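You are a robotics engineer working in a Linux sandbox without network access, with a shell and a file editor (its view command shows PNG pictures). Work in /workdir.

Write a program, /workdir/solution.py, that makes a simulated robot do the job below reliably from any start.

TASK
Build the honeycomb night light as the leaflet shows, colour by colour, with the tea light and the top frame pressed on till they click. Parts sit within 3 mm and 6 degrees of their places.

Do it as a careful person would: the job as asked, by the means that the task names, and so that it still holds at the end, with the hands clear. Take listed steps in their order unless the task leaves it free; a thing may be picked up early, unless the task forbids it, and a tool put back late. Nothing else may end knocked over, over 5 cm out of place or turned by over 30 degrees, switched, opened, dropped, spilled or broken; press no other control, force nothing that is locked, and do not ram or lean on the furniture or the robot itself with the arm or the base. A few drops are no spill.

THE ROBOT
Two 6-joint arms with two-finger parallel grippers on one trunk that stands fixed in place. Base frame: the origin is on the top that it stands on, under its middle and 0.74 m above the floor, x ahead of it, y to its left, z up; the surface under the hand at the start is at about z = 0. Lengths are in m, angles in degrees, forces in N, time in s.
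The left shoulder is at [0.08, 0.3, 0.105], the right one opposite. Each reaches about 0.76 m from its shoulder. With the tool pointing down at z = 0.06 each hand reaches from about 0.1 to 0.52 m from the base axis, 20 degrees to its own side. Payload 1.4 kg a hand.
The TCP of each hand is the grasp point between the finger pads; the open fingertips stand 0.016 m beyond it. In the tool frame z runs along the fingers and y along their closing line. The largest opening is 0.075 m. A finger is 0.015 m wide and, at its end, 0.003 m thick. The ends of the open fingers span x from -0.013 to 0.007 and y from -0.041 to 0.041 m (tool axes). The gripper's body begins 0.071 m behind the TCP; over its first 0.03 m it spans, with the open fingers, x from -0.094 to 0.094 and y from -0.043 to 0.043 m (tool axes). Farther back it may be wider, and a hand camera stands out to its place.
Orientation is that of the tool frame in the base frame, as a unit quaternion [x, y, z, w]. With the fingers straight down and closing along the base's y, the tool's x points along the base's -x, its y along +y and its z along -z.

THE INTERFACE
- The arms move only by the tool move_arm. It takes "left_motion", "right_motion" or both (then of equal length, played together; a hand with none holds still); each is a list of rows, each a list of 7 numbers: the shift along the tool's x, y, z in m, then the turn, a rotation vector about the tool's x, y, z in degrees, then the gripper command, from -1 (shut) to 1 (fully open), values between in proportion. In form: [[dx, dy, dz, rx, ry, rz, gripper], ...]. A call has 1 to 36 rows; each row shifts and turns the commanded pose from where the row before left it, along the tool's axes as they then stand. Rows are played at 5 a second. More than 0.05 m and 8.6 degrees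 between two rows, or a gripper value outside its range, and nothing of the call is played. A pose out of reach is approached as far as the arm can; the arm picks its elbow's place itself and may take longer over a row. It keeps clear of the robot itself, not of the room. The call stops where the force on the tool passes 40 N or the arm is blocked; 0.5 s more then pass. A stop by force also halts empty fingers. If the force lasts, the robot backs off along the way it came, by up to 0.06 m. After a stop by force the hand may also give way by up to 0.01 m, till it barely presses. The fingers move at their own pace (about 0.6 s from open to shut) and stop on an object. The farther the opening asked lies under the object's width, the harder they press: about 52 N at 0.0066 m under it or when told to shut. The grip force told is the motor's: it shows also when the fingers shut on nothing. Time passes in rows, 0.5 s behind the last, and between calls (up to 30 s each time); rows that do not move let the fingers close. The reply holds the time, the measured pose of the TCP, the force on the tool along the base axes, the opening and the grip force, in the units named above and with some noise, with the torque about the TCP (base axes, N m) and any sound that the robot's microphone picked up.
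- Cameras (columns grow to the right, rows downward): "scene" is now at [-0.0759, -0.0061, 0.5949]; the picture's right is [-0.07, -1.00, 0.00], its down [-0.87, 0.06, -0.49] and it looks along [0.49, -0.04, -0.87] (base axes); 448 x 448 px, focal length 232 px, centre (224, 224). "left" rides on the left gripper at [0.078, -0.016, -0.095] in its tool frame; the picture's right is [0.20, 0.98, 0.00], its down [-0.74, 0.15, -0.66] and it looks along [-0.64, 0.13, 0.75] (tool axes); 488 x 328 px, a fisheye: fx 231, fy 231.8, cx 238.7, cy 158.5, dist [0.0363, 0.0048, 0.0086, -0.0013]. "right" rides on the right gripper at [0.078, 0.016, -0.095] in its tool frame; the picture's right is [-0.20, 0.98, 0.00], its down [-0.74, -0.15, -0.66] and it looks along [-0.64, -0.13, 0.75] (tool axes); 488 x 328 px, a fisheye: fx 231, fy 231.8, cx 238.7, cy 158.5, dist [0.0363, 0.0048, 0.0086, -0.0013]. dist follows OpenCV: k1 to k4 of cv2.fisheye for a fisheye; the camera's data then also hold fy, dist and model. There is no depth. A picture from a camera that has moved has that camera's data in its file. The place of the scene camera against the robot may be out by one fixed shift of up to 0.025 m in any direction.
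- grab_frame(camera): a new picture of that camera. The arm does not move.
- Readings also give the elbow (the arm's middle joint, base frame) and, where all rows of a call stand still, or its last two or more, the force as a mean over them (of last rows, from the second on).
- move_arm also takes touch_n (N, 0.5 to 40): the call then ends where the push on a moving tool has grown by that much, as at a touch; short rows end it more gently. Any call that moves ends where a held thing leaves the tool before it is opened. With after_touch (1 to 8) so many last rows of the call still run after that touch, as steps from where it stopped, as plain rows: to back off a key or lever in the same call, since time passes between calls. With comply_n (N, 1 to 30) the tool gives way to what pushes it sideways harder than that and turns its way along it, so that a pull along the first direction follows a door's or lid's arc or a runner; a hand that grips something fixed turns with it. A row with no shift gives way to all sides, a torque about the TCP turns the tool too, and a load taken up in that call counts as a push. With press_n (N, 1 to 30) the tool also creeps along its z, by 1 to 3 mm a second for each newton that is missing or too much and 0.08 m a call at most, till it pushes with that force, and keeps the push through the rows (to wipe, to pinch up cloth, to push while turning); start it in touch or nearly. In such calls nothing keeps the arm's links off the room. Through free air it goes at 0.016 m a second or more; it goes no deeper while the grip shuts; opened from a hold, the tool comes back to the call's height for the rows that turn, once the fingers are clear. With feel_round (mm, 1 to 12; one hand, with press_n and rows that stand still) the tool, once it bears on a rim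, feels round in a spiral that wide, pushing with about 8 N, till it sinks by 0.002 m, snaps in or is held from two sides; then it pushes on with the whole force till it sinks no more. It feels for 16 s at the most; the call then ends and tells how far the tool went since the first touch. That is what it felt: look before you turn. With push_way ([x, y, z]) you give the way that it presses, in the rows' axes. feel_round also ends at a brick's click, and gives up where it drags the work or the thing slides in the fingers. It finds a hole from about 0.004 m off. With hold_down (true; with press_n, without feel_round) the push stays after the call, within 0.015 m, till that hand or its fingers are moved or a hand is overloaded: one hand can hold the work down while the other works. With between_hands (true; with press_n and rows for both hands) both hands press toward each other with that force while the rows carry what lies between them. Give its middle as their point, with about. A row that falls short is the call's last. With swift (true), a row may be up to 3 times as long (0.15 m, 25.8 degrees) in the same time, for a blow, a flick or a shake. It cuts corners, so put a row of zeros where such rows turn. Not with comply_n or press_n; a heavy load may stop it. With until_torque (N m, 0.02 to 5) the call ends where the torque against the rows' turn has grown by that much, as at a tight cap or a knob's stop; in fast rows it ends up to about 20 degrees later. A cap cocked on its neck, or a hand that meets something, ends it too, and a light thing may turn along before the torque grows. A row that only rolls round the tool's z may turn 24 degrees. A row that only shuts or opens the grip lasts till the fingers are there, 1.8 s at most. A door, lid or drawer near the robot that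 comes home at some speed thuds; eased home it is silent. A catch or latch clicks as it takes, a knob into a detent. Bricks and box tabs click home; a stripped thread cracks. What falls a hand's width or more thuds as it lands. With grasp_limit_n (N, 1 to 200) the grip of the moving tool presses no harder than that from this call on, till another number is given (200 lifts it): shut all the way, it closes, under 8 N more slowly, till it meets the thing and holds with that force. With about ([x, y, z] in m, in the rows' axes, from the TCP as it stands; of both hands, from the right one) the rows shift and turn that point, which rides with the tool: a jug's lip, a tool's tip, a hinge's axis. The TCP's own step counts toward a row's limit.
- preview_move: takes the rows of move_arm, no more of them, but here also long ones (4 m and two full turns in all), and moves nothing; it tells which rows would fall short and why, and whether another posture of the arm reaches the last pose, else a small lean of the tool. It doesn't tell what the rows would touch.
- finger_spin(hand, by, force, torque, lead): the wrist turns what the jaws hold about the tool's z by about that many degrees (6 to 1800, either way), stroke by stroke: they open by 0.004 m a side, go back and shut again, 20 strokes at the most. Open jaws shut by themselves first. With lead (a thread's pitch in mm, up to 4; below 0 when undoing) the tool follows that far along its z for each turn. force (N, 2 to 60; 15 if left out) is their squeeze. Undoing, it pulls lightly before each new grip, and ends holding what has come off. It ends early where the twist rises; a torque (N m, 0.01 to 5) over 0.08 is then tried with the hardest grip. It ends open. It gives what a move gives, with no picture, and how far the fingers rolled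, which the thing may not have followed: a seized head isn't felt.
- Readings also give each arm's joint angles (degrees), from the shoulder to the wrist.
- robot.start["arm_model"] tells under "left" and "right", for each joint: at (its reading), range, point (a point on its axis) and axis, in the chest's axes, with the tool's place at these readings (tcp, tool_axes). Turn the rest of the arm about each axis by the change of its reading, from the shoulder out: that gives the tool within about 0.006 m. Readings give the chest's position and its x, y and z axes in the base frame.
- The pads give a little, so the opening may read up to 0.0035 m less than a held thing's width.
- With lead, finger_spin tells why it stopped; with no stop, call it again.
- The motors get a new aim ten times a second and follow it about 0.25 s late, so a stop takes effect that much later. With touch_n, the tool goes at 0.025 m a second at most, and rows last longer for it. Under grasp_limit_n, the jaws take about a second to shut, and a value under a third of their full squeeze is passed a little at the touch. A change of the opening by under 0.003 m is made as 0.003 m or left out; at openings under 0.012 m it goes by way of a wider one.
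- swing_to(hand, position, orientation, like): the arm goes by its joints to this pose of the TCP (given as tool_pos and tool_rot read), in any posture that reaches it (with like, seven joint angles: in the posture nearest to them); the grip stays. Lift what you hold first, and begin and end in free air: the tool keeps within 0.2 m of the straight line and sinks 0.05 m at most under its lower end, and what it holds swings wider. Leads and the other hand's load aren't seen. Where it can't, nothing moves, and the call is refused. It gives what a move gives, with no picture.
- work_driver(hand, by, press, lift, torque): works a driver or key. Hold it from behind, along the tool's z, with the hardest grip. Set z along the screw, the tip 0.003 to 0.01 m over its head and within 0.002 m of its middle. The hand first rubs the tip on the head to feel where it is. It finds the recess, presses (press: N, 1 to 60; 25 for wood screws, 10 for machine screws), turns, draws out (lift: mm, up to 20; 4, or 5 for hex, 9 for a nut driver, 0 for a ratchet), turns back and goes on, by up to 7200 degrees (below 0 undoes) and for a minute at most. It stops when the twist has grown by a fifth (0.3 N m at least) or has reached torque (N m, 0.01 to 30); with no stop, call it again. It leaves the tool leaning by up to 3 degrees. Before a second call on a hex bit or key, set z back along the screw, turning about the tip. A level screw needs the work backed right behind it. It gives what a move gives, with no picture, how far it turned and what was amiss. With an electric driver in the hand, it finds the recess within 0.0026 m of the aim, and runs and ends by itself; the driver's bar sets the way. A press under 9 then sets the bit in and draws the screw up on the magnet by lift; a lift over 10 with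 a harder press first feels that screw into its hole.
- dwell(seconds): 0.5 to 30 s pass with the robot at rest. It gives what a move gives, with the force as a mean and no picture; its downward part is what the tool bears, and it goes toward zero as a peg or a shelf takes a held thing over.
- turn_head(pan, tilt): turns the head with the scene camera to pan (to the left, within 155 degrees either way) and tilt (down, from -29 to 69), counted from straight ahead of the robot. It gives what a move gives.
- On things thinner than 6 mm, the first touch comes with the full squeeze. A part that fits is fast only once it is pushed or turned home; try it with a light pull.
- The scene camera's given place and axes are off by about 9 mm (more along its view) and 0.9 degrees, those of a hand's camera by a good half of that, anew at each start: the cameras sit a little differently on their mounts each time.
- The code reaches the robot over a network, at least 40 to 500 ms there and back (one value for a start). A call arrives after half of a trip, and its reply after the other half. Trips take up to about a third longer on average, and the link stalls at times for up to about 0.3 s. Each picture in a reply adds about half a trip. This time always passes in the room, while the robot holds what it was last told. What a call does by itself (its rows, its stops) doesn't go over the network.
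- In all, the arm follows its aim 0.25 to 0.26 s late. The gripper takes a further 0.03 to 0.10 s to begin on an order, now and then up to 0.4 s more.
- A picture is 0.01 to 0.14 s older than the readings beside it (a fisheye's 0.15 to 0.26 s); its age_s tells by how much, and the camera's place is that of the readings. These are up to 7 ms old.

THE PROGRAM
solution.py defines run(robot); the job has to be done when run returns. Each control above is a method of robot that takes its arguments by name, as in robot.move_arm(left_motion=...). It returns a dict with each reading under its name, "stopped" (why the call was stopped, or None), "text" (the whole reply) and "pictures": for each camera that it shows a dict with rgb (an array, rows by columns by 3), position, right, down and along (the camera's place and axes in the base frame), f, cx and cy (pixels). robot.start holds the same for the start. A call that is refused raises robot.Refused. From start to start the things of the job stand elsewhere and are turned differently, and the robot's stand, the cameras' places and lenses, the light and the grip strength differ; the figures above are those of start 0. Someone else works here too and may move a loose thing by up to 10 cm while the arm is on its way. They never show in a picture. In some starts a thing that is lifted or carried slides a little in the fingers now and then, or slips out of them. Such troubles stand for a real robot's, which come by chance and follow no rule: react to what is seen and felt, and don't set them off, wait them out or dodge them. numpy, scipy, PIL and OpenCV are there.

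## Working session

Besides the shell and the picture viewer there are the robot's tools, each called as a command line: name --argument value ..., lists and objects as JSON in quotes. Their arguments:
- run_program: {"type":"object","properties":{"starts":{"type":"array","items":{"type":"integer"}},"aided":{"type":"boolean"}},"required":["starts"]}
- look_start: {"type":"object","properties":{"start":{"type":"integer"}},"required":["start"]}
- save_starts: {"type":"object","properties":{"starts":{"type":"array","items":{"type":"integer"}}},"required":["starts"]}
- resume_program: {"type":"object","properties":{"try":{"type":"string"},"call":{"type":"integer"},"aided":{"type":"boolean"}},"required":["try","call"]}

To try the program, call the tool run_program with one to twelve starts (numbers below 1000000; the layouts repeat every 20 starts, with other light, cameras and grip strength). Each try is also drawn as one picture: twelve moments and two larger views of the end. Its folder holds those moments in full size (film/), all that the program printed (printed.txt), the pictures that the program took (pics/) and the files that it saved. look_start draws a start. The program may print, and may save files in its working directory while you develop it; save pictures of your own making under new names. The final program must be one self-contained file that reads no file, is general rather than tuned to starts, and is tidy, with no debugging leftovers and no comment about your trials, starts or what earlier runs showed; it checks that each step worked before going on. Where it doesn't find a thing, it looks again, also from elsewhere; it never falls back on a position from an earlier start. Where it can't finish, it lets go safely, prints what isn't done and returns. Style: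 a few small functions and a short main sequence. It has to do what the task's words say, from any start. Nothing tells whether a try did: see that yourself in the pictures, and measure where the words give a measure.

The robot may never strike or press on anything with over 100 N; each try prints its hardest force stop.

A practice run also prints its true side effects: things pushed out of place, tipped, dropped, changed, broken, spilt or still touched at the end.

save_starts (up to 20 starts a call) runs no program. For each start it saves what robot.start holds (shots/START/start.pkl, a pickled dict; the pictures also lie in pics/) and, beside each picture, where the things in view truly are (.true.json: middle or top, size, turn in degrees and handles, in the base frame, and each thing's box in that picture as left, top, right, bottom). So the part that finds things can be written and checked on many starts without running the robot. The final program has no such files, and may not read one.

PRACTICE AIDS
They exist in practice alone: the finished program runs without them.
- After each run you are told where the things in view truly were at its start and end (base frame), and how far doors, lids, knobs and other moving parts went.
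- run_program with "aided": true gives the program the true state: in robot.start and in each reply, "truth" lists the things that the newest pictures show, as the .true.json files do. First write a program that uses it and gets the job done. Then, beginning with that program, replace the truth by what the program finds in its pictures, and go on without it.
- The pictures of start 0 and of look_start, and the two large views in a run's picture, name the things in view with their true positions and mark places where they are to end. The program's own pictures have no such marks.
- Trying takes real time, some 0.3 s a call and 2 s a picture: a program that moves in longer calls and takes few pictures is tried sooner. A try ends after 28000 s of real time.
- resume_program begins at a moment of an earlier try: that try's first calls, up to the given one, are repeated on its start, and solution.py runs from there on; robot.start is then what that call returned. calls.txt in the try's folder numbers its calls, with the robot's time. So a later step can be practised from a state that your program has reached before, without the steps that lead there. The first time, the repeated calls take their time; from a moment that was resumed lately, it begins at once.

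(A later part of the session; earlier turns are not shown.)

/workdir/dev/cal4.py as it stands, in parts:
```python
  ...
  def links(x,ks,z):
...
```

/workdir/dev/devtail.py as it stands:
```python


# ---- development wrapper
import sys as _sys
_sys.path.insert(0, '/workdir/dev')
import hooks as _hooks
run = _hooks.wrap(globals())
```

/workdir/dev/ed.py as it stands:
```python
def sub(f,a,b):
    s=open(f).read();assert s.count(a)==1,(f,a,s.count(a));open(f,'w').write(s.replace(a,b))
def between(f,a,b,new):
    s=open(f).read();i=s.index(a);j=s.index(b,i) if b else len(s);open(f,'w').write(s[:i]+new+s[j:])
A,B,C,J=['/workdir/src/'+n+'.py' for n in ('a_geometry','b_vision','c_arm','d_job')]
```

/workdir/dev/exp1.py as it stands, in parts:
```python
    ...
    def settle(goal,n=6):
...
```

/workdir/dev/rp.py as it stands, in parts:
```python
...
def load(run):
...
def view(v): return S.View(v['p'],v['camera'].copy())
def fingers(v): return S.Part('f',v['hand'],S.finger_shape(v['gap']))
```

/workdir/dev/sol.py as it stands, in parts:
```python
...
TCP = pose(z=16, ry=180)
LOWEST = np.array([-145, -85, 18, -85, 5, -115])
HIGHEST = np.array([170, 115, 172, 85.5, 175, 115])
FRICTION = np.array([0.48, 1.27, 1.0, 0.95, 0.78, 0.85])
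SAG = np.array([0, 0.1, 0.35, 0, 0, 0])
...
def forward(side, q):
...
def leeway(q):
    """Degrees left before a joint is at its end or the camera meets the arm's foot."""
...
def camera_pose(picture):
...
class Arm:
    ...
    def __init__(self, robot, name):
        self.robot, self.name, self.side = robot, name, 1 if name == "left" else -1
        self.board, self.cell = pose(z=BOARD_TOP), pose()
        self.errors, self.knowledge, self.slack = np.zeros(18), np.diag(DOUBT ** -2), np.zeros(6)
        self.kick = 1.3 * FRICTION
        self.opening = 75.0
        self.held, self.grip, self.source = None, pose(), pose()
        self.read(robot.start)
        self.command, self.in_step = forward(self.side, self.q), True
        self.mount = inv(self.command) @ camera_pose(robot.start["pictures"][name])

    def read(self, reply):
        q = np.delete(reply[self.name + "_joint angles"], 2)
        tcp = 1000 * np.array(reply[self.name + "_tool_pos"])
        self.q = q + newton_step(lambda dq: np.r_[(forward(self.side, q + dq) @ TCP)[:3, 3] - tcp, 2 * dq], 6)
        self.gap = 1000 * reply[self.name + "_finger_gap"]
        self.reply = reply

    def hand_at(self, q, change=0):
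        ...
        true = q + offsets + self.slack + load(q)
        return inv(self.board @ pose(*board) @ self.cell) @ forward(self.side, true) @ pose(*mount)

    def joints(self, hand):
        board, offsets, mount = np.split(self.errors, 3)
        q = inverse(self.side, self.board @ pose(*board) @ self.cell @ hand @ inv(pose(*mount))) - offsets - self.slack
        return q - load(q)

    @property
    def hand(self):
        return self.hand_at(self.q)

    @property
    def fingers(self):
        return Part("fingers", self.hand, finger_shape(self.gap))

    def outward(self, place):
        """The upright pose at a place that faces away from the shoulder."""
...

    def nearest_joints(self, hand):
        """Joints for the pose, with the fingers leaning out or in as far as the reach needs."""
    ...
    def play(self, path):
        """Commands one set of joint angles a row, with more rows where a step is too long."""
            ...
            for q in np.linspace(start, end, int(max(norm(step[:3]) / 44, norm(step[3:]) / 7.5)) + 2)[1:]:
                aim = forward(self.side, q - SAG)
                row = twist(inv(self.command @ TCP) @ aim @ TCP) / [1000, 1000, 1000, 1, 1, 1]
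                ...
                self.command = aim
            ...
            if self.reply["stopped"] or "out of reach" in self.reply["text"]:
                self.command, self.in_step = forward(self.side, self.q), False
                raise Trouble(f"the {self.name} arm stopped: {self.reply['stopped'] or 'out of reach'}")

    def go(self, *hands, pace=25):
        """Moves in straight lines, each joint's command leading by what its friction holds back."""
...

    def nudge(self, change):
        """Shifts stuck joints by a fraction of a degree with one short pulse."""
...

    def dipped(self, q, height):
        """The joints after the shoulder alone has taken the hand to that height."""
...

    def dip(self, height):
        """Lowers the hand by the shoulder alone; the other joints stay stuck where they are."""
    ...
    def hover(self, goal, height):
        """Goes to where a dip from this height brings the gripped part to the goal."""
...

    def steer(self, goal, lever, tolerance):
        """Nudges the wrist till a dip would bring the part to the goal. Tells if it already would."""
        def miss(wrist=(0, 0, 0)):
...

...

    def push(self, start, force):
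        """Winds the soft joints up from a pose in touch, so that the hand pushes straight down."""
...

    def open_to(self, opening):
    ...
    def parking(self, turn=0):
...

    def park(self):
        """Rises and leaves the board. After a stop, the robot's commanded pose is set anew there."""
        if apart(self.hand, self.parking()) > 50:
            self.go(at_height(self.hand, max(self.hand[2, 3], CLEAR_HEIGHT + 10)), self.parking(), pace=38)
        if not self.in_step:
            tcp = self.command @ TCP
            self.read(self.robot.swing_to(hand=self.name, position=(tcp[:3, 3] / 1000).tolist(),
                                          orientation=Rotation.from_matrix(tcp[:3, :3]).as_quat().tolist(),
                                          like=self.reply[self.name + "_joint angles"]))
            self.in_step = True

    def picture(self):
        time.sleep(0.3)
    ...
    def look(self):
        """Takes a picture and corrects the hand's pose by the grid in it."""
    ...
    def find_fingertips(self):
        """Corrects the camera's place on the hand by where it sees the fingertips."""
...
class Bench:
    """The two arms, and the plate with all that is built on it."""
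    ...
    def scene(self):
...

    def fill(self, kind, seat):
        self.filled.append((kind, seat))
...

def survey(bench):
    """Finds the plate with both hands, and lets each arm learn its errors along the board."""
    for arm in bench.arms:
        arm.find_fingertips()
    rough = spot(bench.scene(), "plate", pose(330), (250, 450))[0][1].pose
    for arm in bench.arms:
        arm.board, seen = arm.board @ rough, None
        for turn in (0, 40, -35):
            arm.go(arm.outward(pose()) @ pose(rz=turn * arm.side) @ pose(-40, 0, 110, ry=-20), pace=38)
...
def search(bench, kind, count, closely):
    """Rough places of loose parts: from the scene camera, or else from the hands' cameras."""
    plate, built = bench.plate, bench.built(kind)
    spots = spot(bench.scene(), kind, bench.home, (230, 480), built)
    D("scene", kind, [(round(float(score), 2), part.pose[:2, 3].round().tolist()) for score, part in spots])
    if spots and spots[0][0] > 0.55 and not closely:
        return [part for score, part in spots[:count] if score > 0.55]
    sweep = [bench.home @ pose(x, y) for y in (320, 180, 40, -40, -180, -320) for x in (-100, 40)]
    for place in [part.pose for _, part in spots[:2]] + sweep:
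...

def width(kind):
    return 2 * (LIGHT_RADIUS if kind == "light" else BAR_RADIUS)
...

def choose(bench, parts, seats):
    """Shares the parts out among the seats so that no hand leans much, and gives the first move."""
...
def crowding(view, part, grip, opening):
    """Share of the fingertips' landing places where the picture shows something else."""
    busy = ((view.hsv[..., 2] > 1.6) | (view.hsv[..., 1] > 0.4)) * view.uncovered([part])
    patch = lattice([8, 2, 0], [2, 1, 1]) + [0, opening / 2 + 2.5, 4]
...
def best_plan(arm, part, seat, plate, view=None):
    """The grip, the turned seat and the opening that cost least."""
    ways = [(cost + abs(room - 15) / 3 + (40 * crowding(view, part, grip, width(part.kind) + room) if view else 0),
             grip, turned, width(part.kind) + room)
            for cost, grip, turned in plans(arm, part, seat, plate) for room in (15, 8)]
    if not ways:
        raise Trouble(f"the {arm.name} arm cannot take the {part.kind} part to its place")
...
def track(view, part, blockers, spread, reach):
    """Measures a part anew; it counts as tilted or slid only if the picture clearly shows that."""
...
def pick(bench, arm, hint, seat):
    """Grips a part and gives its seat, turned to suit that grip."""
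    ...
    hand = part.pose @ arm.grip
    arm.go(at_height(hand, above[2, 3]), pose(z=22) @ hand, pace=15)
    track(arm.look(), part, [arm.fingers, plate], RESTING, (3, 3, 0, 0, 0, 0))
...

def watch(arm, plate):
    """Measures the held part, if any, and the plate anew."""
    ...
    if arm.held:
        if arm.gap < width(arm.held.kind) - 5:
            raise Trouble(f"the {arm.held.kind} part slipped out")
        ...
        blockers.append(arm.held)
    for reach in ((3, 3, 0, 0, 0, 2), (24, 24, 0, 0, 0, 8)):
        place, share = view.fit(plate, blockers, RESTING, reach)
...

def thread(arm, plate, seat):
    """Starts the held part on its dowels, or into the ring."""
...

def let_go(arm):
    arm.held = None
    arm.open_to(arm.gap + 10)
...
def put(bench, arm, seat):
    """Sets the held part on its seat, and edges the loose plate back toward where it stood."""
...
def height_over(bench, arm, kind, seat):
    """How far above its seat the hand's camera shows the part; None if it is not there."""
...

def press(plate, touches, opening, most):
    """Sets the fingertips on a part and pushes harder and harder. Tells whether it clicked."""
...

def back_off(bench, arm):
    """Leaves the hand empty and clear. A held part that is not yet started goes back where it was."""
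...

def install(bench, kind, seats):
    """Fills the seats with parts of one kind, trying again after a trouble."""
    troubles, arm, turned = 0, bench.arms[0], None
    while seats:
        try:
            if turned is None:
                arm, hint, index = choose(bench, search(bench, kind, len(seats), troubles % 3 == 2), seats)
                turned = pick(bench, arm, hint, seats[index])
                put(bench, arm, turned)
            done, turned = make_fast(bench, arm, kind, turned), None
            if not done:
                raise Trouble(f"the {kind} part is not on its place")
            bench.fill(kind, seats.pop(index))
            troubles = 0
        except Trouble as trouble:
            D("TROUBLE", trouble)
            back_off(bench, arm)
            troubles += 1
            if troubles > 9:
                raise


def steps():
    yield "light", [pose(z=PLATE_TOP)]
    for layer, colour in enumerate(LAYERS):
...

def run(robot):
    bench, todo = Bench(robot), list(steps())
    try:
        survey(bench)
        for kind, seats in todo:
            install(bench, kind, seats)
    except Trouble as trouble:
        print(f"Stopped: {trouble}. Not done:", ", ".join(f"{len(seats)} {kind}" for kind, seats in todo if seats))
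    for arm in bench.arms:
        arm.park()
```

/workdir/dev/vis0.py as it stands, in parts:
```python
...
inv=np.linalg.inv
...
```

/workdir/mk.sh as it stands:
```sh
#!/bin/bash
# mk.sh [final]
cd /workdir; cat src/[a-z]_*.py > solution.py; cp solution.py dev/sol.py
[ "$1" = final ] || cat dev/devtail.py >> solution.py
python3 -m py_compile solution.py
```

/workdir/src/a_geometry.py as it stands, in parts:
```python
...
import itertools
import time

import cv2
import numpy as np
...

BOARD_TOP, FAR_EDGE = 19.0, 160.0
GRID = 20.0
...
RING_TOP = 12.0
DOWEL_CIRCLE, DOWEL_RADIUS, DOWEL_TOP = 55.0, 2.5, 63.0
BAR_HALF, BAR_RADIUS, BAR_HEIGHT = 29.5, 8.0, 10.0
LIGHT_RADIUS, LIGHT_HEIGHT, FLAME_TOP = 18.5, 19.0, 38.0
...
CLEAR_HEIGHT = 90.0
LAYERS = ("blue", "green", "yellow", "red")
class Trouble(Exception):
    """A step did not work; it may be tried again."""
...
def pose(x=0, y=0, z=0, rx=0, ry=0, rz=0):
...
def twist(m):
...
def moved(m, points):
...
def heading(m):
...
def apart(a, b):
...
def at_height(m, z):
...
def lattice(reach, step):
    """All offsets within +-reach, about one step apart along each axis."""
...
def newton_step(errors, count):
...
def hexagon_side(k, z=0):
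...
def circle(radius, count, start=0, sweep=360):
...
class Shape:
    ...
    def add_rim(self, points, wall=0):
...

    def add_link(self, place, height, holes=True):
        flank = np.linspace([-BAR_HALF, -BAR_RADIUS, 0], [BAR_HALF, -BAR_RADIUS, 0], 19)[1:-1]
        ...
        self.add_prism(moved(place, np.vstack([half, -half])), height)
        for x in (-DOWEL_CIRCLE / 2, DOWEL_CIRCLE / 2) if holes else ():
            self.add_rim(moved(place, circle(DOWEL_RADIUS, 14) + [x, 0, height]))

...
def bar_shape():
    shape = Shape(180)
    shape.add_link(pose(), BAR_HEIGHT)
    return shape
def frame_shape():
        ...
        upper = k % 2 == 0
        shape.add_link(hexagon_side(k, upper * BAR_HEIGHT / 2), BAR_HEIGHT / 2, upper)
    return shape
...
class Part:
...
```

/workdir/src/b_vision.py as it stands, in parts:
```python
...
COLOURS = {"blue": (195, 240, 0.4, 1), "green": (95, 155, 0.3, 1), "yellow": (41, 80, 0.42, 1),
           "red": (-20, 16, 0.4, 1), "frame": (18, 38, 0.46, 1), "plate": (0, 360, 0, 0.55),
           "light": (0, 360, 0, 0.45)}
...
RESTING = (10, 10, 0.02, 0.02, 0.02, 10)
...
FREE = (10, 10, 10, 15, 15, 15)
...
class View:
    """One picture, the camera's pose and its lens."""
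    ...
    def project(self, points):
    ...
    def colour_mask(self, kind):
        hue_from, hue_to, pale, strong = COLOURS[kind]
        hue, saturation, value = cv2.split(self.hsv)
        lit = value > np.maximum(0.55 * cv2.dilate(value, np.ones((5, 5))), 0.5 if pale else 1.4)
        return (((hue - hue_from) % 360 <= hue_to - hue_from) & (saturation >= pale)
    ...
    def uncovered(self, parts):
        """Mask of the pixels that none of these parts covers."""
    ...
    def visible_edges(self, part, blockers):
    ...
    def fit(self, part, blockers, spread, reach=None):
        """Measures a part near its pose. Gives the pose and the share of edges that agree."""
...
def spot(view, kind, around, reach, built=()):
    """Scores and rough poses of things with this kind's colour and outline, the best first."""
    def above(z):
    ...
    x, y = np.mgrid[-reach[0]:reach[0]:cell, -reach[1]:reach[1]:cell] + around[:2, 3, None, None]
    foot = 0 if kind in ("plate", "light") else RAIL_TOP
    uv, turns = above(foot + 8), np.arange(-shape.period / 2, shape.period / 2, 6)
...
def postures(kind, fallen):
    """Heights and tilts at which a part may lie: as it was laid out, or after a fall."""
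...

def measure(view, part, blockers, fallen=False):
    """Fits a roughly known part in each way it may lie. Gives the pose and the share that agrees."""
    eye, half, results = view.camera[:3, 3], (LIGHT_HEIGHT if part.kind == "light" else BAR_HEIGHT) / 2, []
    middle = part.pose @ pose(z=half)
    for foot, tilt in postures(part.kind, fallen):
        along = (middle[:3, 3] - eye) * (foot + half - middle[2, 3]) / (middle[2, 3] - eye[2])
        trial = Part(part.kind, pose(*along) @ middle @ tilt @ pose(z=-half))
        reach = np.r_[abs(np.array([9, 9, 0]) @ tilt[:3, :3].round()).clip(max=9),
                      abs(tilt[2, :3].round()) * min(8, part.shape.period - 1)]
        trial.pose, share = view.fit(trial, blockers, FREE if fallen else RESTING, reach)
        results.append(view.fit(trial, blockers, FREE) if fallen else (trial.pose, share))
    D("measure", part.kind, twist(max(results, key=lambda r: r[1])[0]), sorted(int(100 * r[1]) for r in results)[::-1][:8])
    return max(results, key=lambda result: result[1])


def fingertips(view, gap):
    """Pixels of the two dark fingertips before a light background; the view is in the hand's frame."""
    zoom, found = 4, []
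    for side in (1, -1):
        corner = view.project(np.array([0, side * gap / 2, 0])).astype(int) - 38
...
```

View /workdir/v/a.png

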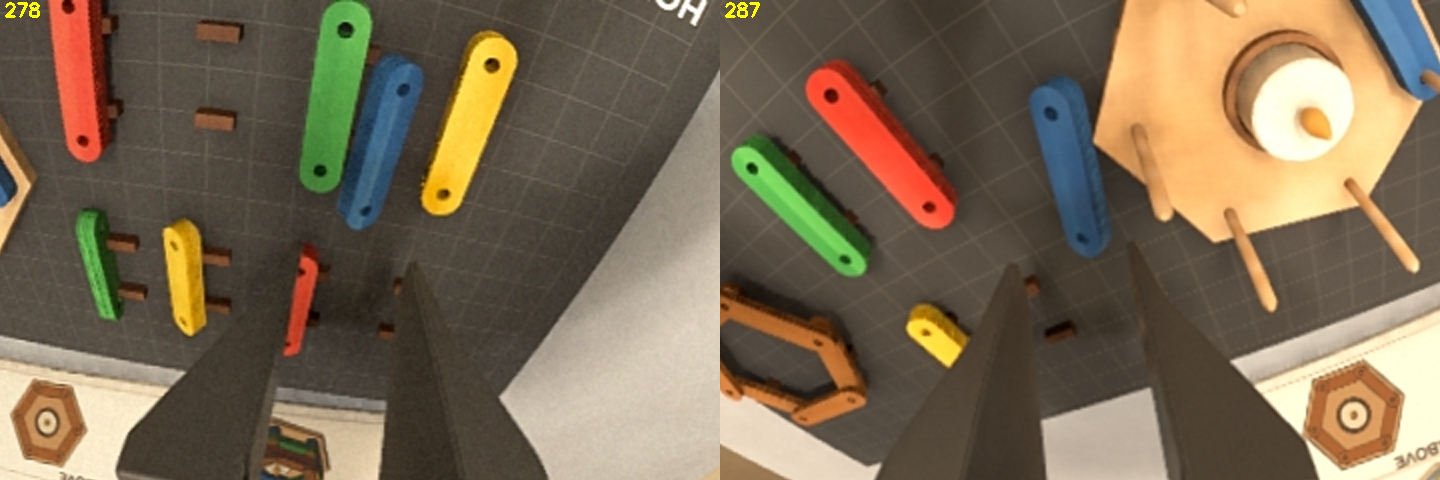

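```bash
cd /workdir && PYTHONPATH=dev python3 - <<'E'
from ed import *
sub(A,'''        for x in (-DOWEL_CIRCLE / 2, DOWEL_CIRCLE / 2) if holes else ():
            self.add_rim(moved(place, circle(DOWEL_RADIUS, 14) + [x, 0, height]))''','''        for x, z in itertools.product((-DOWEL_CIRCLE / 2, DOWEL_CIRCLE / 2), holes):
            self.add_rim(moved(place, circle(DOWEL_RADIUS, 14) + [x, 0, z]))''')
sub(A,'def add_link(self, place, height, holes=True):','def add_link(self, place, height, holes):')
sub(A,'shape.add_link(pose(), BAR_HEIGHT)','shape.add_link(pose(), BAR_HEIGHT, [0, BAR_HEIGHT])')
sub(A,'BAR_HEIGHT / 2, upper)','BAR_HEIGHT / 2, [BAR_HEIGHT / 2] * upper)')
E
./mk.sh; cat > dev/t14.py <<'E'
from rp import *
S.D=lambda *a:0
snap=S.View.snap;rec=[]
def sn(v,place,points,*a,**k):
    o=snap(v,place,points,*a,**k);uv=v.project(S.moved(o[0],points))
    rec.append((o[0],o[1].sum(),len(o[1]),len(np.unique((uv[o[1]]/3).round(),axis=0))));return o
S.View.snap=sn
for run,c,kind,k in (('014_start17',278,'blue',0),('014_start17',278,'green',1),('014_start17',153,'blue',1),('014_start2',150,'blue',0)):
    L,V=load(run);v=V[c];w=view(v);part=S.spot(w,kind,v['hand'],(170,170))[k][1];rec.clear();S.measure(w,part,[fingers(v)],True)
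    print(run,c,kind);seen=[]
    for p,a,n,u in sorted(rec[1::2],key=lambda r:-r[1]/r[2])[:16]:
        if all(abs(S.twist(inv(q)@p)).max()>3 for q in seen): seen.append(p);print('  ',(p@[0,0,5,1])[:3],S.Rotation.from_matrix(p[:3,:3]).as_euler('ZYX',degrees=True),a,n,u)
E
python3 dev/t14.py
```

```text
014_start17 278 blue
   [-51.84 145.20 -28.62] [  1.30  24.90  92.70] 103 107 40
   [-60.88 144.92 -23.11] [  1.38  24.03  92.72] 100 106 40
   [-59.88 150.50   6.23] [ -2.30  -1.17 -31.20] 93 102 78
   [-60.69 151.03   3.35] [ -1.20   5.58 -29.95] 77 100 68
   [-59.47 149.83  10.60] [ -3.94 -11.71 -32.12] 76 101 69
   [-80.47 142.34  37.75] [  1.35  22.47  92.52] 79 106 38
   [-59.44 144.16   3.56] [ -0.04 -25.22  92.49] 78 106 34
   [-68.04 147.16  27.34] [  0.88  15.79 -38.71] 75 102 68
   [-63.03 151.05   3.53] [ -0.24  12.92 -29.96] 73 102 64
   [-59.04 144.17   3.57] [  0.27 -17.71  92.25] 75 106 32
014_start17 278 green
   [ 33.54  18.02   2.40] [-2.59  3.29 91.90] 77 102 52
   [ 34.96  19.14   4.01] [ 0.46 -1.25 91.93] 74 103 57
   [37.77 23.18 -4.14] [ -9.71  14.22 -29.12] 48 67 30
   [ 34.74  20.29   6.60] [-12.88  17.51  23.18] 73 107 36
   [ 31.11  22.89  10.36] [-1.23  1.11 25.89] 69 102 48
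   [ 37.20  20.26   5.67] [ 4.41 -6.93 91.73] 68 103 54
   [ 36.82  18.98   4.68] [-15.33  20.46  22.12] 70 107 34
   [ 33.81  18.90   3.72] [-5.04  6.86 91.72] 68 105 47
   [ 38.30  17.00   0.18] [ 1.47 -2.06 -1.44] 45 70 33
   [ 39.50  19.17   3.99] [-3.69  4.83 92.43] 66 105 46
   [47.84  9.46 -9.57] [  5.14  -7.13 -19.72] 39 64 31
   [ 31.70  18.08   2.45] [ 5.10 -8.15 91.45] 61 103 52
   [45.32 11.86 -6.76] [  4.15  -6.46 -11.43] 58 99 44
   [45.56 13.82 -4.07] [ 10.75 -15.57 -13.53] 57 98 46
014_start17 153 blue
   [-28.58 -68.88   7.39] [-33.16  -8.79  32.26] 21 21 15
   [-27.56 -67.52   1.95] [-34.14  -5.27  17.57] 39 41 27
   [-30.07 -69.30  11.37] [-30.94  -0.94  32.46] 21 23 15
   [-31.66 -71.32  13.24] [-27.44  10.55   9.75] 26 29 21
   [-30.67 -70.14  10.16] [-28.50   8.47  12.05] 26 30 21
   [-29.33 -68.61   6.06] [-30.46   4.69  13.85] 23 28 19
   [-31.95 -72.27  14.05] [-33.85  -4.96  -0.70] 28 39 22
   [-30.75 -70.85  10.21] [-32.93  -3.39   4.53] 28 39 22
   [-28.86 -69.94  -1.54] [-34.21 -11.07 108.75] 30 45 12
   [-26.83 -71.45  -0.89] [-29.08   3.73 108.52] 26 45 15
   [-29.96 -74.35  11.31] [-28.68   4.64 108.48] 26 45 12
014_start2 150 blue
   [  57.64  278.87    3.76] [-2.19  3.73 82.78] 106 107 54
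   [  45.37  279.62    5.59] [-2.12  1.70 82.98] 90 106 48
   [ 64.35 278.58 -14.32] [-2.03  2.16 33.26] 62 102 55
   [  55.42  281.84    1.28] [  0.25 -13.84  39.23] 59 102 55
   [  53.11  281.68    3.11] [-1.03 -3.87 -6.66] 37 65 34
   [  55.62  282.40    4.56] [-1.28 -2.70 40.39] 60 107 56
   [ 57.70 279.52  -6.11] [  1.38 -14.74  -8.94] 30 54 27
   [ 68.32 279.13 -10.73] [-1.34 -2.09 34.60] 56 102 54
   [  45.20  282.98    9.52] [ -0.53  -6.30 -10.21] 33 64 30
```

```bash
cd /workdir && PYTHONPATH=dev python3 - <<'E'
from ed import *
between(B,'def measure(','def fingertips','''def measure(view, part, blockers, fallen=False):
    """Fits a roughly known part in each way it may lie. Gives the pose that explains most edges."""
    eye, half, results = view.camera[:3, 3], (LIGHT_HEIGHT if part.kind == "light" else BAR_HEIGHT) / 2, []
    middle = part.pose @ pose(z=half)
    for foot, tilt in postures(part.kind, fallen):
        along = (middle[:3, 3] - eye) * (foot + half - middle[2, 3]) / (middle[2, 3] - eye[2])
        trial = Part(part.kind, pose(*along) @ middle @ tilt @ pose(z=-half))
        up = abs(tilt[2, :3].round())
        reach = np.r_[9 * (1 - up), min(8, part.shape.period - 1) * up]
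        trial.pose, share = view.fit(trial, blockers, FREE if fallen else RESTING, reach)
        if fallen:
            trial.pose, share = view.fit(trial, blockers, FREE)
        pixels = view.project(moved(trial.pose, view.visible_edges(trial, blockers)[0]))
        results.append((share ** 2 * len(np.unique(pixels // 3, axis=0)), trial.pose, share))
    D("measure", part.kind, twist(max(results, key=lambda r: r[0])[1]), sorted((int(r[0]), int(100 * r[2])) for r in results)[::-1][:4])
    return max(results, key=lambda result: result[0])[1:]


''')
# ---- arm
sub(C,'''LOWEST = np.array([-145, -85, 18, -85, 5, -115])
HIGHEST = np.array([170, 115, 172, 85.5, 175, 115])''','''# Joint limits for planning; the elbow stays bent, as a stretched arm cannot be steered finely.
LOWEST = np.array([-144, -84, 38, -84, 6, -114])
HIGHEST = np.array([169, 114, 171, 84, 174, 114])''')
sub(C,'forward(self.side, self.q), True\n','forward(self.side, self.q), False\n')
sub(C,'aim = forward(self.side, q - SAG)','aim = forward(self.side, np.clip(q, LOWEST - 3, HIGHEST + 3) - SAG)')
between(C,'    def nudge(','    def dipped(','''    def nudge(self, upper_arm, wrist):
        """Shifts the stuck wrist joints by a fraction of a degree with one short pulse."""
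        before, change = np.r_[upper_arm, self.q[3:]], np.r_[0, 0, 0, np.clip(wrist, -1, 1)]
        self.play([before + np.sign(change) * self.kick + 1.8 * change, before + change])
        short = np.sign(change) * (change - (self.q - before))
        self.kick = np.clip(self.kick + 0.8 * np.clip(short, -0.3, 0.3), 0.7 * FRICTION, 2.2 * FRICTION)

''')
between(C,'    def steer(','    def push(','''    def miss(self, goal, lever, wrist=(0, 0, 0)):
        """How far off the goal a dip would bring the gripped part: along, across, and at the lever."""
        landing = self.hand_at(self.dipped(self.q + np.r_[0, 0, 0, wrist], (goal @ self.grip)[2, 3]))
        return twist(inv(goal) @ landing @ inv(self.grip))[[0, 1, 5]] * [1, 1, np.radians(lever)]

    def offset(self, goal, lever):
        along, across, turn = abs(self.miss(goal, lever))
        return np.hypot(along, across + turn)

    def steer(self, goal, lever, tolerance):
        """Nudges the wrist till a dip would bring the part to the goal."""
        upper_arm = self.q[:3]
        for _ in range(9):
            if not tolerance < self.offset(goal, lever) < 10:
                break
            change = newton_step(lambda wrist: np.r_[self.miss(goal, lever, wrist), 0.1 * wrist], 3)
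            effect = abs(change) * [4.5, 3.2, 1.3]
            self.nudge(upper_arm, change * (effect >= min(effect.max(), 0.6 * tolerance)))
        D("    steer", _, self.miss(goal, lever))

''')
between(C,'    def park(','    def picture(','''    def park(self):
        """Rises and leaves the board. A swing to the same pose then pins down the commanded pose."""
        if apart(self.hand, self.parking()) < 50:
            return
        self.go(at_height(self.hand, max(self.hand[2, 3], CLEAR_HEIGHT + 10)), self.parking(), pace=38)
        tcp = self.command @ TCP
        with suppress(self.robot.Refused):
            self.read(self.robot.swing_to(hand=self.name, position=(tcp[:3, 3] / 1000).tolist(),
                                          orientation=Rotation.from_matrix(tcp[:3, :3]).as_quat().tolist(),
                                          like=self.reply[self.name + "_joint angles"]))

''')
sub(C,'        self.command, self.in_step = forward(self.side, self.q), False\n        self.mount','        self.command = forward(self.side, self.q)\n        self.mount')
sub(C,'self.command, self.in_step = forward(self.side, self.q), False','self.command = forward(self.side, self.q)')
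sub(C,'        self.opening = 75.0\n','        self.opening, self.clicked = 75.0, False\n')
sub(C,'        self.reply = reply\n','        self.clicked |= any(sound in str(reply.get("heard")) for sound in ("snap", "click"))\n        self.reply = reply\n')
sub(A,'import time\n','import time\nfrom contextlib import suppress\n')
# ---- job
sub(J,'''    def fill(self''','''    @property
    def clicked(self):
        return any(arm.clicked for arm in self.arms)

    def fill(self''')
between(J,'def survey(','    for arm in bench.arms:\n        arm.board, seen','''def rough_plate(bench):
    """Where the scene camera shows the plate; the head turns if it does not show it at once."""
    for pan in (0, 25, -25, 0):
        spots = spot(bench.scene(), "plate", pose(330), (250, 450))
        if spots and spots[0][0] > 0.55:
            return spots[0][1].pose
        bench.robot.turn_head(pan=pan, tilt=60)
    raise Trouble("the plate is not to be seen")


def survey(bench):
    """Finds the plate with both hands, and lets each arm learn its errors along the board."""
    rough = rough_plate(bench)
''')
sub(J,'''        arm.board, seen = arm.board @ rough, None\n''','''        arm.find_fingertips()\n        arm.board, seen = arm.board @ rough, None\n''')
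between(J,'    plate, built = bench.plate, bench.built(kind)','    D("scene"','''    view, plate = bench.scene(), bench.plate
    for score, seen in spot(view, "plate", plate.pose, (130, 130))[:1]:
        D("scene plate %.2f" % score, (seen.pose - plate.pose)[:2, 3])
        if score > 0.5 and apart(seen.pose, plate.pose) > 22:
            plate.pose = pose(*(seen.pose - plate.pose)[:2, 3]) @ plate.pose
    built = bench.built(kind)
    spots = spot(view, kind, pose(FAR_EDGE - 200), (200, 480), built)
''')
sub(J,'sweep = [bench.home @ pose(x, y)','sweep = [pose(x, y)')
between(J,'def width(','def choose(','''def on_edge(part):
    return part.kind in LAYERS and part.pose[2, 1] > 0.85


def width(part):
    return 2 * LIGHT_RADIUS if part.kind == "light" else BAR_HEIGHT if on_edge(part) else 2 * BAR_RADIUS


def entry_height(kind):
    return RING_TOP if kind == "light" else DOWEL_TOP


def grips(part):
    """Upright poses of the hand in the part's frame; the tips stay above the blocks it lies on."""
    if part.kind == "light":
        return [pose(z=10.5, rz=turn) for turn in range(0, 360, 30)]
    middles = [hexagon_side(k) for k in (0, 2, 4)] if part.kind == "frame" else [pose()]
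    if on_edge(part):
        middles = [pose(0, -3, BAR_HEIGHT / 2, rx=-90)]
    return [middle @ pose(z=2, rz=turn) for middle in middles for turn in (0, 180)]


def above_ground(part, grip):
    """The grip, drawn back along the fingers till their open tips clear the board or table."""
    tips = moved(part.pose @ grip, lattice([7, width(part) / 2 + 7, 0], [99, 99, 1]))
    ground = -BOARD_THICKNESS if part.pose[2, 3] < -BOARD_THICKNESS / 2 else 0
    return grip @ pose(z=max(0, ground + 0.5 - tips[:, 2].min()))


def plans(arm, part, seat, plate):
    """Ways for this arm to take the part and set it on the seat: cost, grip, turned seat."""
    period = 30 if part.kind == "light" else part.shape.period
    for upright, turn in itertools.product(grips(part), range(0, 360, period)):
        turned = seat @ pose(rz=turn)
        goal = plate.pose @ turned
        stops = [pose(z=10) @ part.pose]
        if not on_edge(part):
            stops += [goal, at_height(goal, entry_height(part.kind) + 5)]
        spin = max(abs(arm.joints(stop @ upright)[5]) for stop in stops[:2])
        if spin > 125 or part.kind == "light" and round(heading(turned @ upright)) % 60:
            continue
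        for lean in sorted(range(-20, 38, 3), key=lambda lean: abs(lean - 7)):
            grip = above_ground(part, upright @ pose(ry=-lean))
            if min(leeway(arm.joints(stop @ grip)) for stop in stops) > 1:
                yield abs(lean - 7) + (spin / 40) ** 2, grip, turned
                break


''')
between(J,'    ways = [(cost + abs(room','    if not ways','''    ways = [(cost + (15 - room) / 3 + (40 * crowding(view, part, grip, width(part) + room) if view else 0),
             grip, turned, width(part) + room)
            for cost, grip, turned in plans(arm, part, seat, plate) for room in (15, 8)]
''')
between(J,'    arm.go(at_height(hand, above[2, 3]), pose(z=22) @ hand','def watch(','''    arm.go(at_height(hand, above[2, 3]), hand @ pose(z=22), pace=15)
    close_on(arm, part, plate)
    if on_edge(part):
        lay_flat(arm, plate)
        raise Trouble(f"the {part.kind} bar stood on its edge")
    return turned


def close_on(arm, part, plate):
    """Brings the open fingers down round the part, shuts them and measures the grip."""
    lever = 0 if part.kind == "light" else 20
    track(arm.look(), part, [arm.fingers, plate], RESTING, (3, 3, 0, 0, 0, 0))
    arm.hover(part.pose, 2)
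    track(arm.look(), part, [arm.fingers, plate], RESTING, (3, 3, 0, 0, 0, 0))
    arm.steer(part.pose, lever, 1.2)
    if arm.offset(part.pose, lever) > 3.5:
        raise Trouble(f"the fingers do not line up with the {part.kind} part")
    arm.dip((part.pose @ arm.grip)[2, 3])
    arm.open_to(0)
    if abs(arm.gap + 1 - width(part)) > 3:
        raise Trouble(f"the grip missed the {part.kind} part")
    track(arm.look(), part, [arm.fingers, plate], [5, 5, 0.1, 1, 0.1, 5], (4, 4, 0, 0, 0, 3))
    D("  closed gap %.1f" % arm.gap, twist(inv(arm.grip) @ inv(part.pose) @ arm.hand))
    arm.held, arm.grip, arm.source = part, inv(part.pose) @ arm.hand, part.pose


def lay_flat(arm, plate):
    """Leans a bar that is held by its faces over, away from the plate, and lets it settle."""
    away = np.sign((inv(arm.hand) @ plate.pose)[1, 3])
    hands = [pose(z=6) @ arm.hand @ pose(rx=45 * side) for side in (away, -away)]
    arm.go(pose(z=6) @ arm.hand, max(hands, key=lambda hand: min(0, leeway(arm.joints(hand)))), pace=5)
    let_go(arm)


''')
sub(J,'if arm.gap < width(arm.held.kind) - 5:','if arm.gap < width(arm.held) - 5:')
sub(J,'(24, 24, 0, 0, 0, 8)','(27, 27, 0, 0, 0, 15)')
between(J,'def thread(','def let_go(','''def line_up(arm, plate, entry, lever):
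    """Steers the held part till a new picture shows it right over the entry. Tells if it is."""
    arm.hover(pose(z=-2) @ plate.pose @ entry, 7)
    for tolerance in (0.7, 0.7, 0.7, 0.9, 1.2):
        watch(arm, plate)
        offset = arm.offset(plate.pose @ entry, lever)
        D("  hover %.1f" % offset, twist(inv(plate.pose @ entry) @ arm.held.pose))
        if not tolerance < offset < 10:
            break
        arm.steer(plate.pose @ entry, lever, 0.5)
    return offset <= tolerance


def thread(arm, plate, seat):
    """Starts the held part on its dowels, or into the ring."""
    part, entry = arm.held, at_height(seat, entry_height(arm.held.kind))
    lever, depth = {"light": (0, 0), "frame": (DOWEL_CIRCLE, 3)}.get(part.kind, (DOWEL_CIRCLE / 2, 3))
    for _ in range(4):
        if line_up(arm, plate, entry, lever):
            arm.dip(arm.hand[2, 3] - part.pose[2, 3] + entry[2, 3] - depth - 3)
            watch(arm, plate)
            D("  dipped", twist(inv(plate.pose @ entry) @ part.pose))
            if part.pose[2, 3] < entry[2, 3] - depth and apart(part.pose, plate.pose @ entry) < 3:
                return
        arm.go(pose(z=10) @ arm.hand)
    raise Trouble(f"the {part.kind} part does not go on")


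''')
between(J,'def press(','def back_off(','''def press(bench, touches, opening, most):
    """Sets the fingertips on a part and pushes harder and harder, till it clicks."""
    for arm, touch in touches:
        arm.opening, arm.grip = opening, pose()
        arm.go(touch @ pose(z=CLEAR_HEIGHT - touch[2, 3]), pace=38)
        arm.hover(touch, 6)
        arm.look()
        arm.steer(arm.hand_at(arm.nearest_joints(touch)), 0, 1.2)
    for arm, touch in touches:
        arm.dip(touch[2, 3])
    starts, clicked = [(arm, arm.q) for arm, _ in touches], bench.clicked
    for force, (arm, start) in itertools.product(range(4, most + 1, 4), starts):
        arm.push(start, force)
        if bench.clicked and not clicked:
            break
    D("   press", bench.clicked, force, arm.reply[arm.name + "_force"], (arm.hand - arm.hand_at(start))[:3, 3])
    for arm, _ in touches:
        arm.push(arm.q, 0)
    for arm, touch in touches:
        arm.go(touch @ pose(z=CLEAR_HEIGHT - touch[2, 3]), pace=8)


def press_home(bench, arm, kind, seat, height):
    """One hand presses beside the flame or on a bar; the frame needs both, on opposite links."""
    if kind == "frame":
        top = seat[2, 3] + height + BAR_HEIGHT
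        left = bench.plate.pose @ hexagon_side(2, top) @ pose(rz=180) @ pose(rx=-18)
        right = bench.plate.pose @ hexagon_side(5, top - BAR_HEIGHT / 2) @ pose(rx=18)
        arm.park()
        press(bench, list(zip(bench.arms, (left, right))), 3, 32)
    else:
        top, opening, most = (LIGHT_HEIGHT + height, 21, 36) if kind == "light" else (BAR_HEIGHT, 3, 8)
        touch = pose(*(bench.plate.pose @ seat @ pose(z=top))[:3, 3], rz=heading(arm.hand))
        press(bench, [(arm, touch)], opening, most)


def make_fast(bench, arm, kind, seat):
    """Tells whether the part lies on its seat; presses it there if it has to click or hangs."""
    if apart(arm.hand, bench.plate.pose) > 70:
        arm.go(arm.outward(at_height(bench.plate.pose @ seat, CLEAR_HEIGHT)), pace=38)
    for _ in range(3):
        height = height_over(bench, arm, kind, seat)
        if height is None or height < 2.5 and (kind in LAYERS or bench.clicked):
            return height is not None
        press_home(bench, arm, kind, seat, height)
    raise Trouble(f"the {kind} part does not go home")


''')
between(J,'def install(','def steps(','''def install(bench, kind, seats):
    """Fills one of the seats with a part of this kind, trying again after a trouble."""
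    turned = trouble = None
    for arm in bench.arms:
        arm.clicked = False
    for attempt in range(10):
        try:
            if trouble:
                back_off(bench, arm)
            if turned is None:
                arm, hint, index = choose(bench, search(bench, kind, len(seats), attempt % 3 == 2), seats)
                turned = pick(bench, arm, hint, seats[index])
                put(bench, arm, turned)
            if make_fast(bench, arm, kind, turned):
                bench.fill(kind, seats.pop(index))
                return
            turned, trouble = None, Trouble(f"the {kind} part is not on its place")
        except Trouble as error:
            trouble = error
        D("TROUBLE", trouble)
    raise trouble


''')
between(J,'def run(',None,'''def run(robot):
    bench, todo = Bench(robot), list(steps())
    try:
        survey(bench)
        for kind, seats in todo:
            while seats:
                install(bench, kind, seats)
    except (Trouble, robot.Refused) as trouble:
        print(f"Stopped: {trouble}. Not done:", ", ".join(f"{len(seats)} {kind}" for kind, seats in todo if seats))
    for arm in bench.arms:
        with suppress(Trouble, robot.Refused):
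            back_off(bench, arm)
''')
sub(J,'''    let_go(arm)
    arm.park()''','''    if arm.held or arm.hand[2, 3] < CLEAR_HEIGHT - 10:
        let_go(arm)
    arm.park()''')
sub(B,'"plate": (0, 360, 0, 0.55)','"plate": (0, 360, 0, 1)')
E
./mk.sh; cat > dev/t15.py <<'E'
"""plan costs over layouts; scene plate score while building"""
from rp import *
import json
S.D=lambda *a:0
for n in range(20):
    class R: start=pickle.load(open(f'shots/{n}/start.pkl','rb'))
    b=S.Bench(R);T=json.load(open(f'shots/{n}/pics/000_scene.true.json'))['things']
    P=S.pose(*np.array(T[0]['centre'][:2])*1000,rz=T[0]['yaw']+90);b.plate=S.Part('plate',P)
    lay=dict(light=[(-20,335,0)],frame=[(0,-288,8)],blue=[(-58,175,7),(52,-125,7),(52,275,7)],green=[(52,125,7),(-58,225,7),(-58,-175,7)],yellow=[(-58,275,7),(52,-175,7),(52,175,7)],red=[(-58,-125,7),(52,225,7),(-58,125,7)])
    s='%d %s'%(n,P[:2,3].round().tolist())
    for kind,seats in S.steps():
        parts=[S.Part(kind,P@S.pose(*x)) for x in lay[kind]]
        c=np.array([[min(min((p[0] for p in S.plans(a,p,t,b.plate)),default=99) for a in b.arms) for t in seats] for p in parts])
        s+=' %s%s'%(kind[0],c[S.linear_sum_assignment(c**2)].astype(int).tolist())
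    p=R.start['pictures']['scene'];print(s,['%.2f'%c[0] for c in S.spot(S.View(p,S.pose(z=-19)@S.camera_pose(p)),'plate',S.pose(330),(250,450))])
for run in ('014_start1','014_start13'):
    L,V=load(run)
    for c,v in V.items():
        if 'scene' in L[c][2]['pictures']:
            sp=S.spot(S.View(v['p'],S.pose(z=-19)@S.camera_pose(v['p'])),'plate',S.pose(340),(130,130));print(c,['%.2f %s'%(a,p.pose[:2,3].tolist()) for a,p in sp[:2]],end='; ')
    print()
E
python3 dev/t15.py
```

```text
Traceback (most recent call last):
  File "/workdir/dev/t15.py", line 13, in <module>
    c=np.array([[min(min((p[0] for p in S.plans(a,p,t,b.plate)),default=99) for a in b.arms) for t in seats] for p in parts])
                 ~~~^^^^^^^^^^^^^^^^^^^^^^^^^^^^^^^^^^^^^^^^^^^^^^^^^^^^^^^^^^^^^^^^^^^^^^^^
  File "/workdir/dev/t15.py", line 13, in <genexpr>
    c=np.array([[min(min((p[0] for p in S.plans(a,p,t,b.plate)),default=99) for a in b.arms) for t in seats] for p in parts])
                     ~~~^^^^^^^^^^^^^^^^^^^^^^^^^^^^^^^^^^^^^^^^^^^^^^^^^^^
  File "/workdir/dev/t15.py", line 13, in <genexpr>
    c=np.array([[min(min((p[0] for p in S.plans(a,p,t,b.plate)),default=99) for a in b.arms) for t in seats] for p in parts])
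                                        ~~~~~~~^^^^^^^^^^^^^^^
  File "/workdir/dev/sol.py", line 907, in plans
    grip = above_ground(part, upright @ pose(ry=-lean))
  File "/workdir/dev/sol.py", line 890, in above_ground
    ground = -BOARD_THICKNESS if part.pose[2, 3] < -BOARD_THICKNESS / 2 else 0
                                                    ^^^^^^^^^^^^^^^
NameError: name 'BOARD_THICKNESS' is not defined
```

```bash
cd /workdir && sed -i 's/^BOARD_TOP, FAR_EDGE = 19.0, 160.0/BOARD_TOP, BOARD_THICKNESS, FAR_EDGE = 19.0, 10.0, 160.0/' src/a_geometry.py && ./mk.sh && python3 dev/t15.py; python3 -m pyflakes dev/sol.py 2>&1 | grep -v "'D'" | head
```

```text
0 [304.0, -29.0] l[0] b[0, 0, 0] g[0, 0, 0] y[0, 0, 0] r[0, 0, 1] f[0] ['0.79', '0.44', '0.33', '0.30', '0.26']
1 [343.0, 5.0] l[0] b[4, 0, 0] g[0, 0, 0] y[0, 0, 4] r[0, 0, 0] f[0] ['0.82', '0.47', '0.41', '0.37', '0.30']
2 [296.0, -177.0] l[9] b[2, 0, 7] g[1, 2, 0] y[2, 0, 1] r[6, 1, 1] f[1] ['0.89', '0.31', '0.29', '0.28', '0.26']
3 [368.0, -13.0] l[0] b[2, 7, 3] g[0, 0, 0] y[3, 7, 2] r[0, 0, 0] f[0] ['0.72', '0.46', '0.35', '0.32', '0.32']
4 [344.0, -74.0] l[0] b[2, 1, 3] g[0, 3, 0] y[9, 1, 3] r[0, 0, 3] f[0] ['0.78', '0.35', '0.31', '0.29', '0.27']
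5 [359.0, -33.0] l[0] b[3, 4, 6] g[0, 0, 0] y[6, 4, 3] r[0, 0, 0] f[0] ['0.80', '0.43', '0.33', '0.30', '0.30']
6 [341.0, -40.0] l[0] b[3, 1, 3] g[0, 0, 0] y[3, 1, 3] r[0, 0, 0] f[0] ['0.74', '0.44', '0.34', '0.34', '0.31']
7 [348.0, -29.0] l[0] b[2, 1, 3] g[0, 0, 0] y[2, 1, 3] r[0, 0, 0] f[0] ['0.81', '0.45', '0.33', '0.32', '0.31']
8 [355.0, -44.0] l[0] b[3, 1, 6] g[0, 0, 0] y[6, 1, 3] r[0, 0, 1] f[0] ['0.82', '0.43', '0.34', '0.33', '0.32']
9 [339.0, -25.0] l[0] b[2, 1, 3] g[0, 0, 0] y[2, 1, 3] r[0, 0, 0] f[0] ['0.86', '0.42', '0.30', '0.29', '0.28']
10 [306.0, -65.0] l[0] b[2, 1, 3] g[0, 0, 0] y[6, 1, 3] r[0, 0, 1] f[0] ['0.87', '0.36', '0.33', '0.30']
11 [300.0, -25.0] l[0] b[1, 0, 0] g[0, 0, 0] y[0, 0, 1] r[0, 0, 0] f[0] ['0.74', '0.45', '0.40', '0.35', '0.31']
12 [301.0, 19.0] l[0] b[0, 0, 0] g[0, 0, 0] y[12, 1, 0] r[0, 0, 0] f[0] ['0.81', '0.46', '0.33', '0.31', '0.31']
13 [356.0, -42.0] l[0] b[2, 1, 6] g[0, 0, 0] y[6, 1, 2] r[0, 0, 0] f[0] ['0.82', '0.44', '0.43', '0.34', '0.32']
14 [360.0, -49.0] l[0] b[3, 1, 9] g[0, 3, 0] y[9, 1, 3] r[0, 3, 0] f[0] ['0.77', '0.45', '0.32', '0.32', '0.28']
15 [340.0, 7.0] l[0] b[4, 0, 0] g[0, 0, 0] y[0, 0, 4] r[0, 0, 0] f[0] ['0.83', '0.45', '0.43', '0.31', '0.29']
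16 [346.0, -46.0] l[0] b[5, 2, 3] g[0, 0, 0] y[6, 1, 3] r[0, 0, 1] f[0] ['0.74', '0.43', '0.37', '0.34', '0.34']
17 [344.0, -38.0] l[0] b[3, 1, 3] g[0, 0, 0] y[3, 1, 3] r[0, 0, 0] f[0] ['0.76', '0.45', '0.36', '0.33', '0.33']
18 [339.0, -10.0] l[0] b[2, 1, 0] g[0, 0, 0] y[0, 1, 2] r[0, 0, 0] f[0] ['0.78', '0.44', '0.32', '0.31', '0.26']
19 [362.0, -51.0] l[0] b[7, 2, 3] g[0, 3, 0] y[9, 1, 3] r[0, 3, 0] f[0] ['0.84', '0.42', '0.34', '0.31', '0.31']
5 ['0.84 [362.0, -6.0]']; 28 ['0.84 [362.0, -6.0]']; 65 ['0.83 [362.0, -4.0]']; 92 ['0.80 [360.0, -4.0]']; 125 ['0.79 [360.0, -4.0]']; 157 ['0.74 [362.0, -6.0]']; 179 ['0.71 [362.0, -4.0]']; 202 ['0.66 [360.0, -8.0]']; 223 ['0.67 [360.0, -8.0]']; 244 ['0.59 [360.0, -6.0]']; 267 ['0.47 [356.0, -8.0]']; 289 ['0.45 [356.0, -8.0]']; 310 ['0.45 [338.0, -18.0]']; 342 ['0.43 [336.0, 4.0]']; 373 ['0.44 [390.0, -8.0]']; 
5 ['0.82 [394.0, -40.0]']; 28 ['0.82 [394.0, -40.0]']; 67 ['0.77 [392.0, -38.0]']; 94 ['0.71 [394.0, -40.0]']; 116 ['0.65 [392.0, -38.0]']; 137 ['0.59 [388.0, -38.0]']; 162 ['0.55 [392.0, -38.0]']; 190 ['0.51 [392.0, -38.0]']; 216 ['0.45 [388.0, -38.0]']; 243 ['0.49 [372.0, -24.0]']; 269 ['0.41 [374.0, -24.0]']; 295 ['0.40 [372.0, -20.0]']; 323 ['0.39 [370.0, -48.0]']; 353 ['0.40 [372.0, -28.0]']; 379 ['0.42 [372.0, -24.0]']; 
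python3.13: No module named pyflakes
```

```bash
cd /workdir && PYTHONPATH=dev python3 - <<'E'
from ed import *
sub(B,''', "plate": (0, 360, 0, 1),
           "light"''',''', "light"''')
sub(B,'''        hue_from, hue_to, pale, strong = COLOURS[kind]
        hue, saturation, value = cv2.split(self.hsv)
''','''        """Pixels in a kind's colour; for the many-coloured plate, all that are not bare board."""
        hue, saturation, value = cv2.split(self.hsv)
        if kind == "plate":
            return ((value > 1.6) | (saturation > 0.35)).astype(np.float32)
        hue_from, hue_to, pale, strong = COLOURS[kind]
''')
sub(J,'((view.hsv[..., 2] > 1.6) | (view.hsv[..., 1] > 0.4)) * view.uncovered([part])','view.colour_mask("plate") * view.uncovered([part])')
between(J,'def back_off(','def install(','''def put_back(arm, plate):
    """Sets a held part down where it was taken, unless it is already started on the plate."""
    place = arm.hand @ inv(arm.grip)
    if apart(place, plate.pose) > DOWEL_CIRCLE or place[2, 3] > entry_height(arm.held.kind) - 3:
        source = pose(z=1) @ arm.source @ arm.grip
        arm.go(at_height(arm.hand, CLEAR_HEIGHT), at_height(source, CLEAR_HEIGHT), pose(z=20) @ source, pace=15)
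        arm.look()
        arm.go(source, pace=5)


def back_off(bench):
    """Leaves both hands empty and clear of the board."""
    for arm in bench.arms:
        if arm.held and arm.gap > 5:
            put_back(arm, bench.plate)
        if arm.held or arm.hand[2, 3] < CLEAR_HEIGHT - 10:
            let_go(arm)
    for arm in bench.arms:
        arm.park()


''')
sub(J,'                back_off(bench, arm)\n','                back_off(bench)\n')
sub(J,'''    for arm in bench.arms:
        with suppress(Trouble, robot.Refused):
            back_off(bench, arm)
''','''    with suppress(Trouble, robot.Refused):
        back_off(bench)
''')
E
./mk.sh && python3 dev/t15.py | sed 's/l\[.*f\[[0-9]*\]//' | cut -c1-700
```

```text
0 [304.0, -29.0]  ['0.80', '0.56', '0.38', '0.33', '0.32']
1 [343.0, 5.0]  ['0.83', '0.59', '0.43', '0.41', '0.37']
2 [296.0, -177.0]  ['0.86', '0.38', '0.36', '0.32', '0.30']
3 [368.0, -13.0]  ['0.73', '0.59', '0.43', '0.38', '0.35']
4 [344.0, -74.0]  ['0.75', '0.39', '0.38', '0.35', '0.33']
5 [359.0, -33.0]  ['0.82', '0.56', '0.39', '0.35', '0.32']
6 [341.0, -40.0]  ['0.71', '0.62', '0.41', '0.39', '0.37']
7 [348.0, -29.0]  ['0.78', '0.60', '0.42', '0.39', '0.36']
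8 [355.0, -44.0]  ['0.83', '0.64', '0.41', '0.38', '0.38']
9 [339.0, -25.0]  ['0.86', '0.57', '0.39', '0.32', '0.32']
10 [306.0, -65.0]  ['0.84', '0.50', '0.41', '0.37', '0.32']
11 [300.0, -25.0]  ['0.67', '0.55', '0.42', '0.38', '0.34']
12 [301.0, 19.0]  ['0.80', '0.61', '0.43', '0.34', '0.32']
13 [356.0, -42.0]  ['0.67', '0.54', '0.46', '0.40', '0.38']
14 [360.0, -49.0]  ['0.73', '0.55', '0.37', '0.36', '0.33']
15 [340.0, 7.0]  ['0.83', '0.61', '0.43', '0.42', '0.32']
16 [346.0, -46.0]  ['0.78', '0.56', '0.44', '0.39', '0.35']
17 [344.0, -38.0]  ['0.80', '0.59', '0.41', '0.41', '0.38']
18 [339.0, -10.0]  ['0.82', '0.57', '0.36', '0.33', '0.32']
19 [362.0, -51.0]  ['0.82', '0.60', '0.41', '0.39', '0.35']
5 ['0.83 [360.0, -6.0]']; 28 ['0.82 [360.0, -6.0]']; 65 ['0.79 [360.0, -6.0]']; 92 ['0.81 [360.0, -2.0]']; 125 ['0.80 [360.0, -4.0]']; 157 ['0.75 [362.0, -6.0]']; 179 ['0.75 [360.0, -6.0]']; 202 ['0.75 [360.0, -8.0]']; 223 ['0.75 [360.0, -6.0]']; 244 ['0.75 [362.0, -8.0]']; 267 ['0.52 [358.0, -8.0]']; 289 ['0.51 [360.0, -8.0]']; 310 ['0.38 [356.0, -10.0]']; 342 ['0.35 [390.0, -10.0]']; 373 ['0.36 [390.0, -10.0]']; 
5 ['0.69 [392.0, -40.0]']; 28 ['0.68 [392.0, -40.0]']; 67 ['0.66 [392.0, -38.0]']; 94 ['0.62 [392.0, -40.0]']; 116 ['0.66 [392.0, -38.0]']; 137 ['0.67 [392.0, -38.0]']; 162 ['0.65 [392.0, -38.0]']; 190 ['0.64 [392.0, -38.0]']; 216 ['0.62 [392.0, -38.0]']; 243 ['0.48 [388.0, -38.0]']; 269 ['0.43 [388.0, -38.0]']; 295 ['0.45 [390.0, -34.0]']; 323 ['0.35 [368.0, -24.0]']; 353 ['0.35 [368.0, -24.0]']; 379 ['0.35 [368.0, -22.0]']; 
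```

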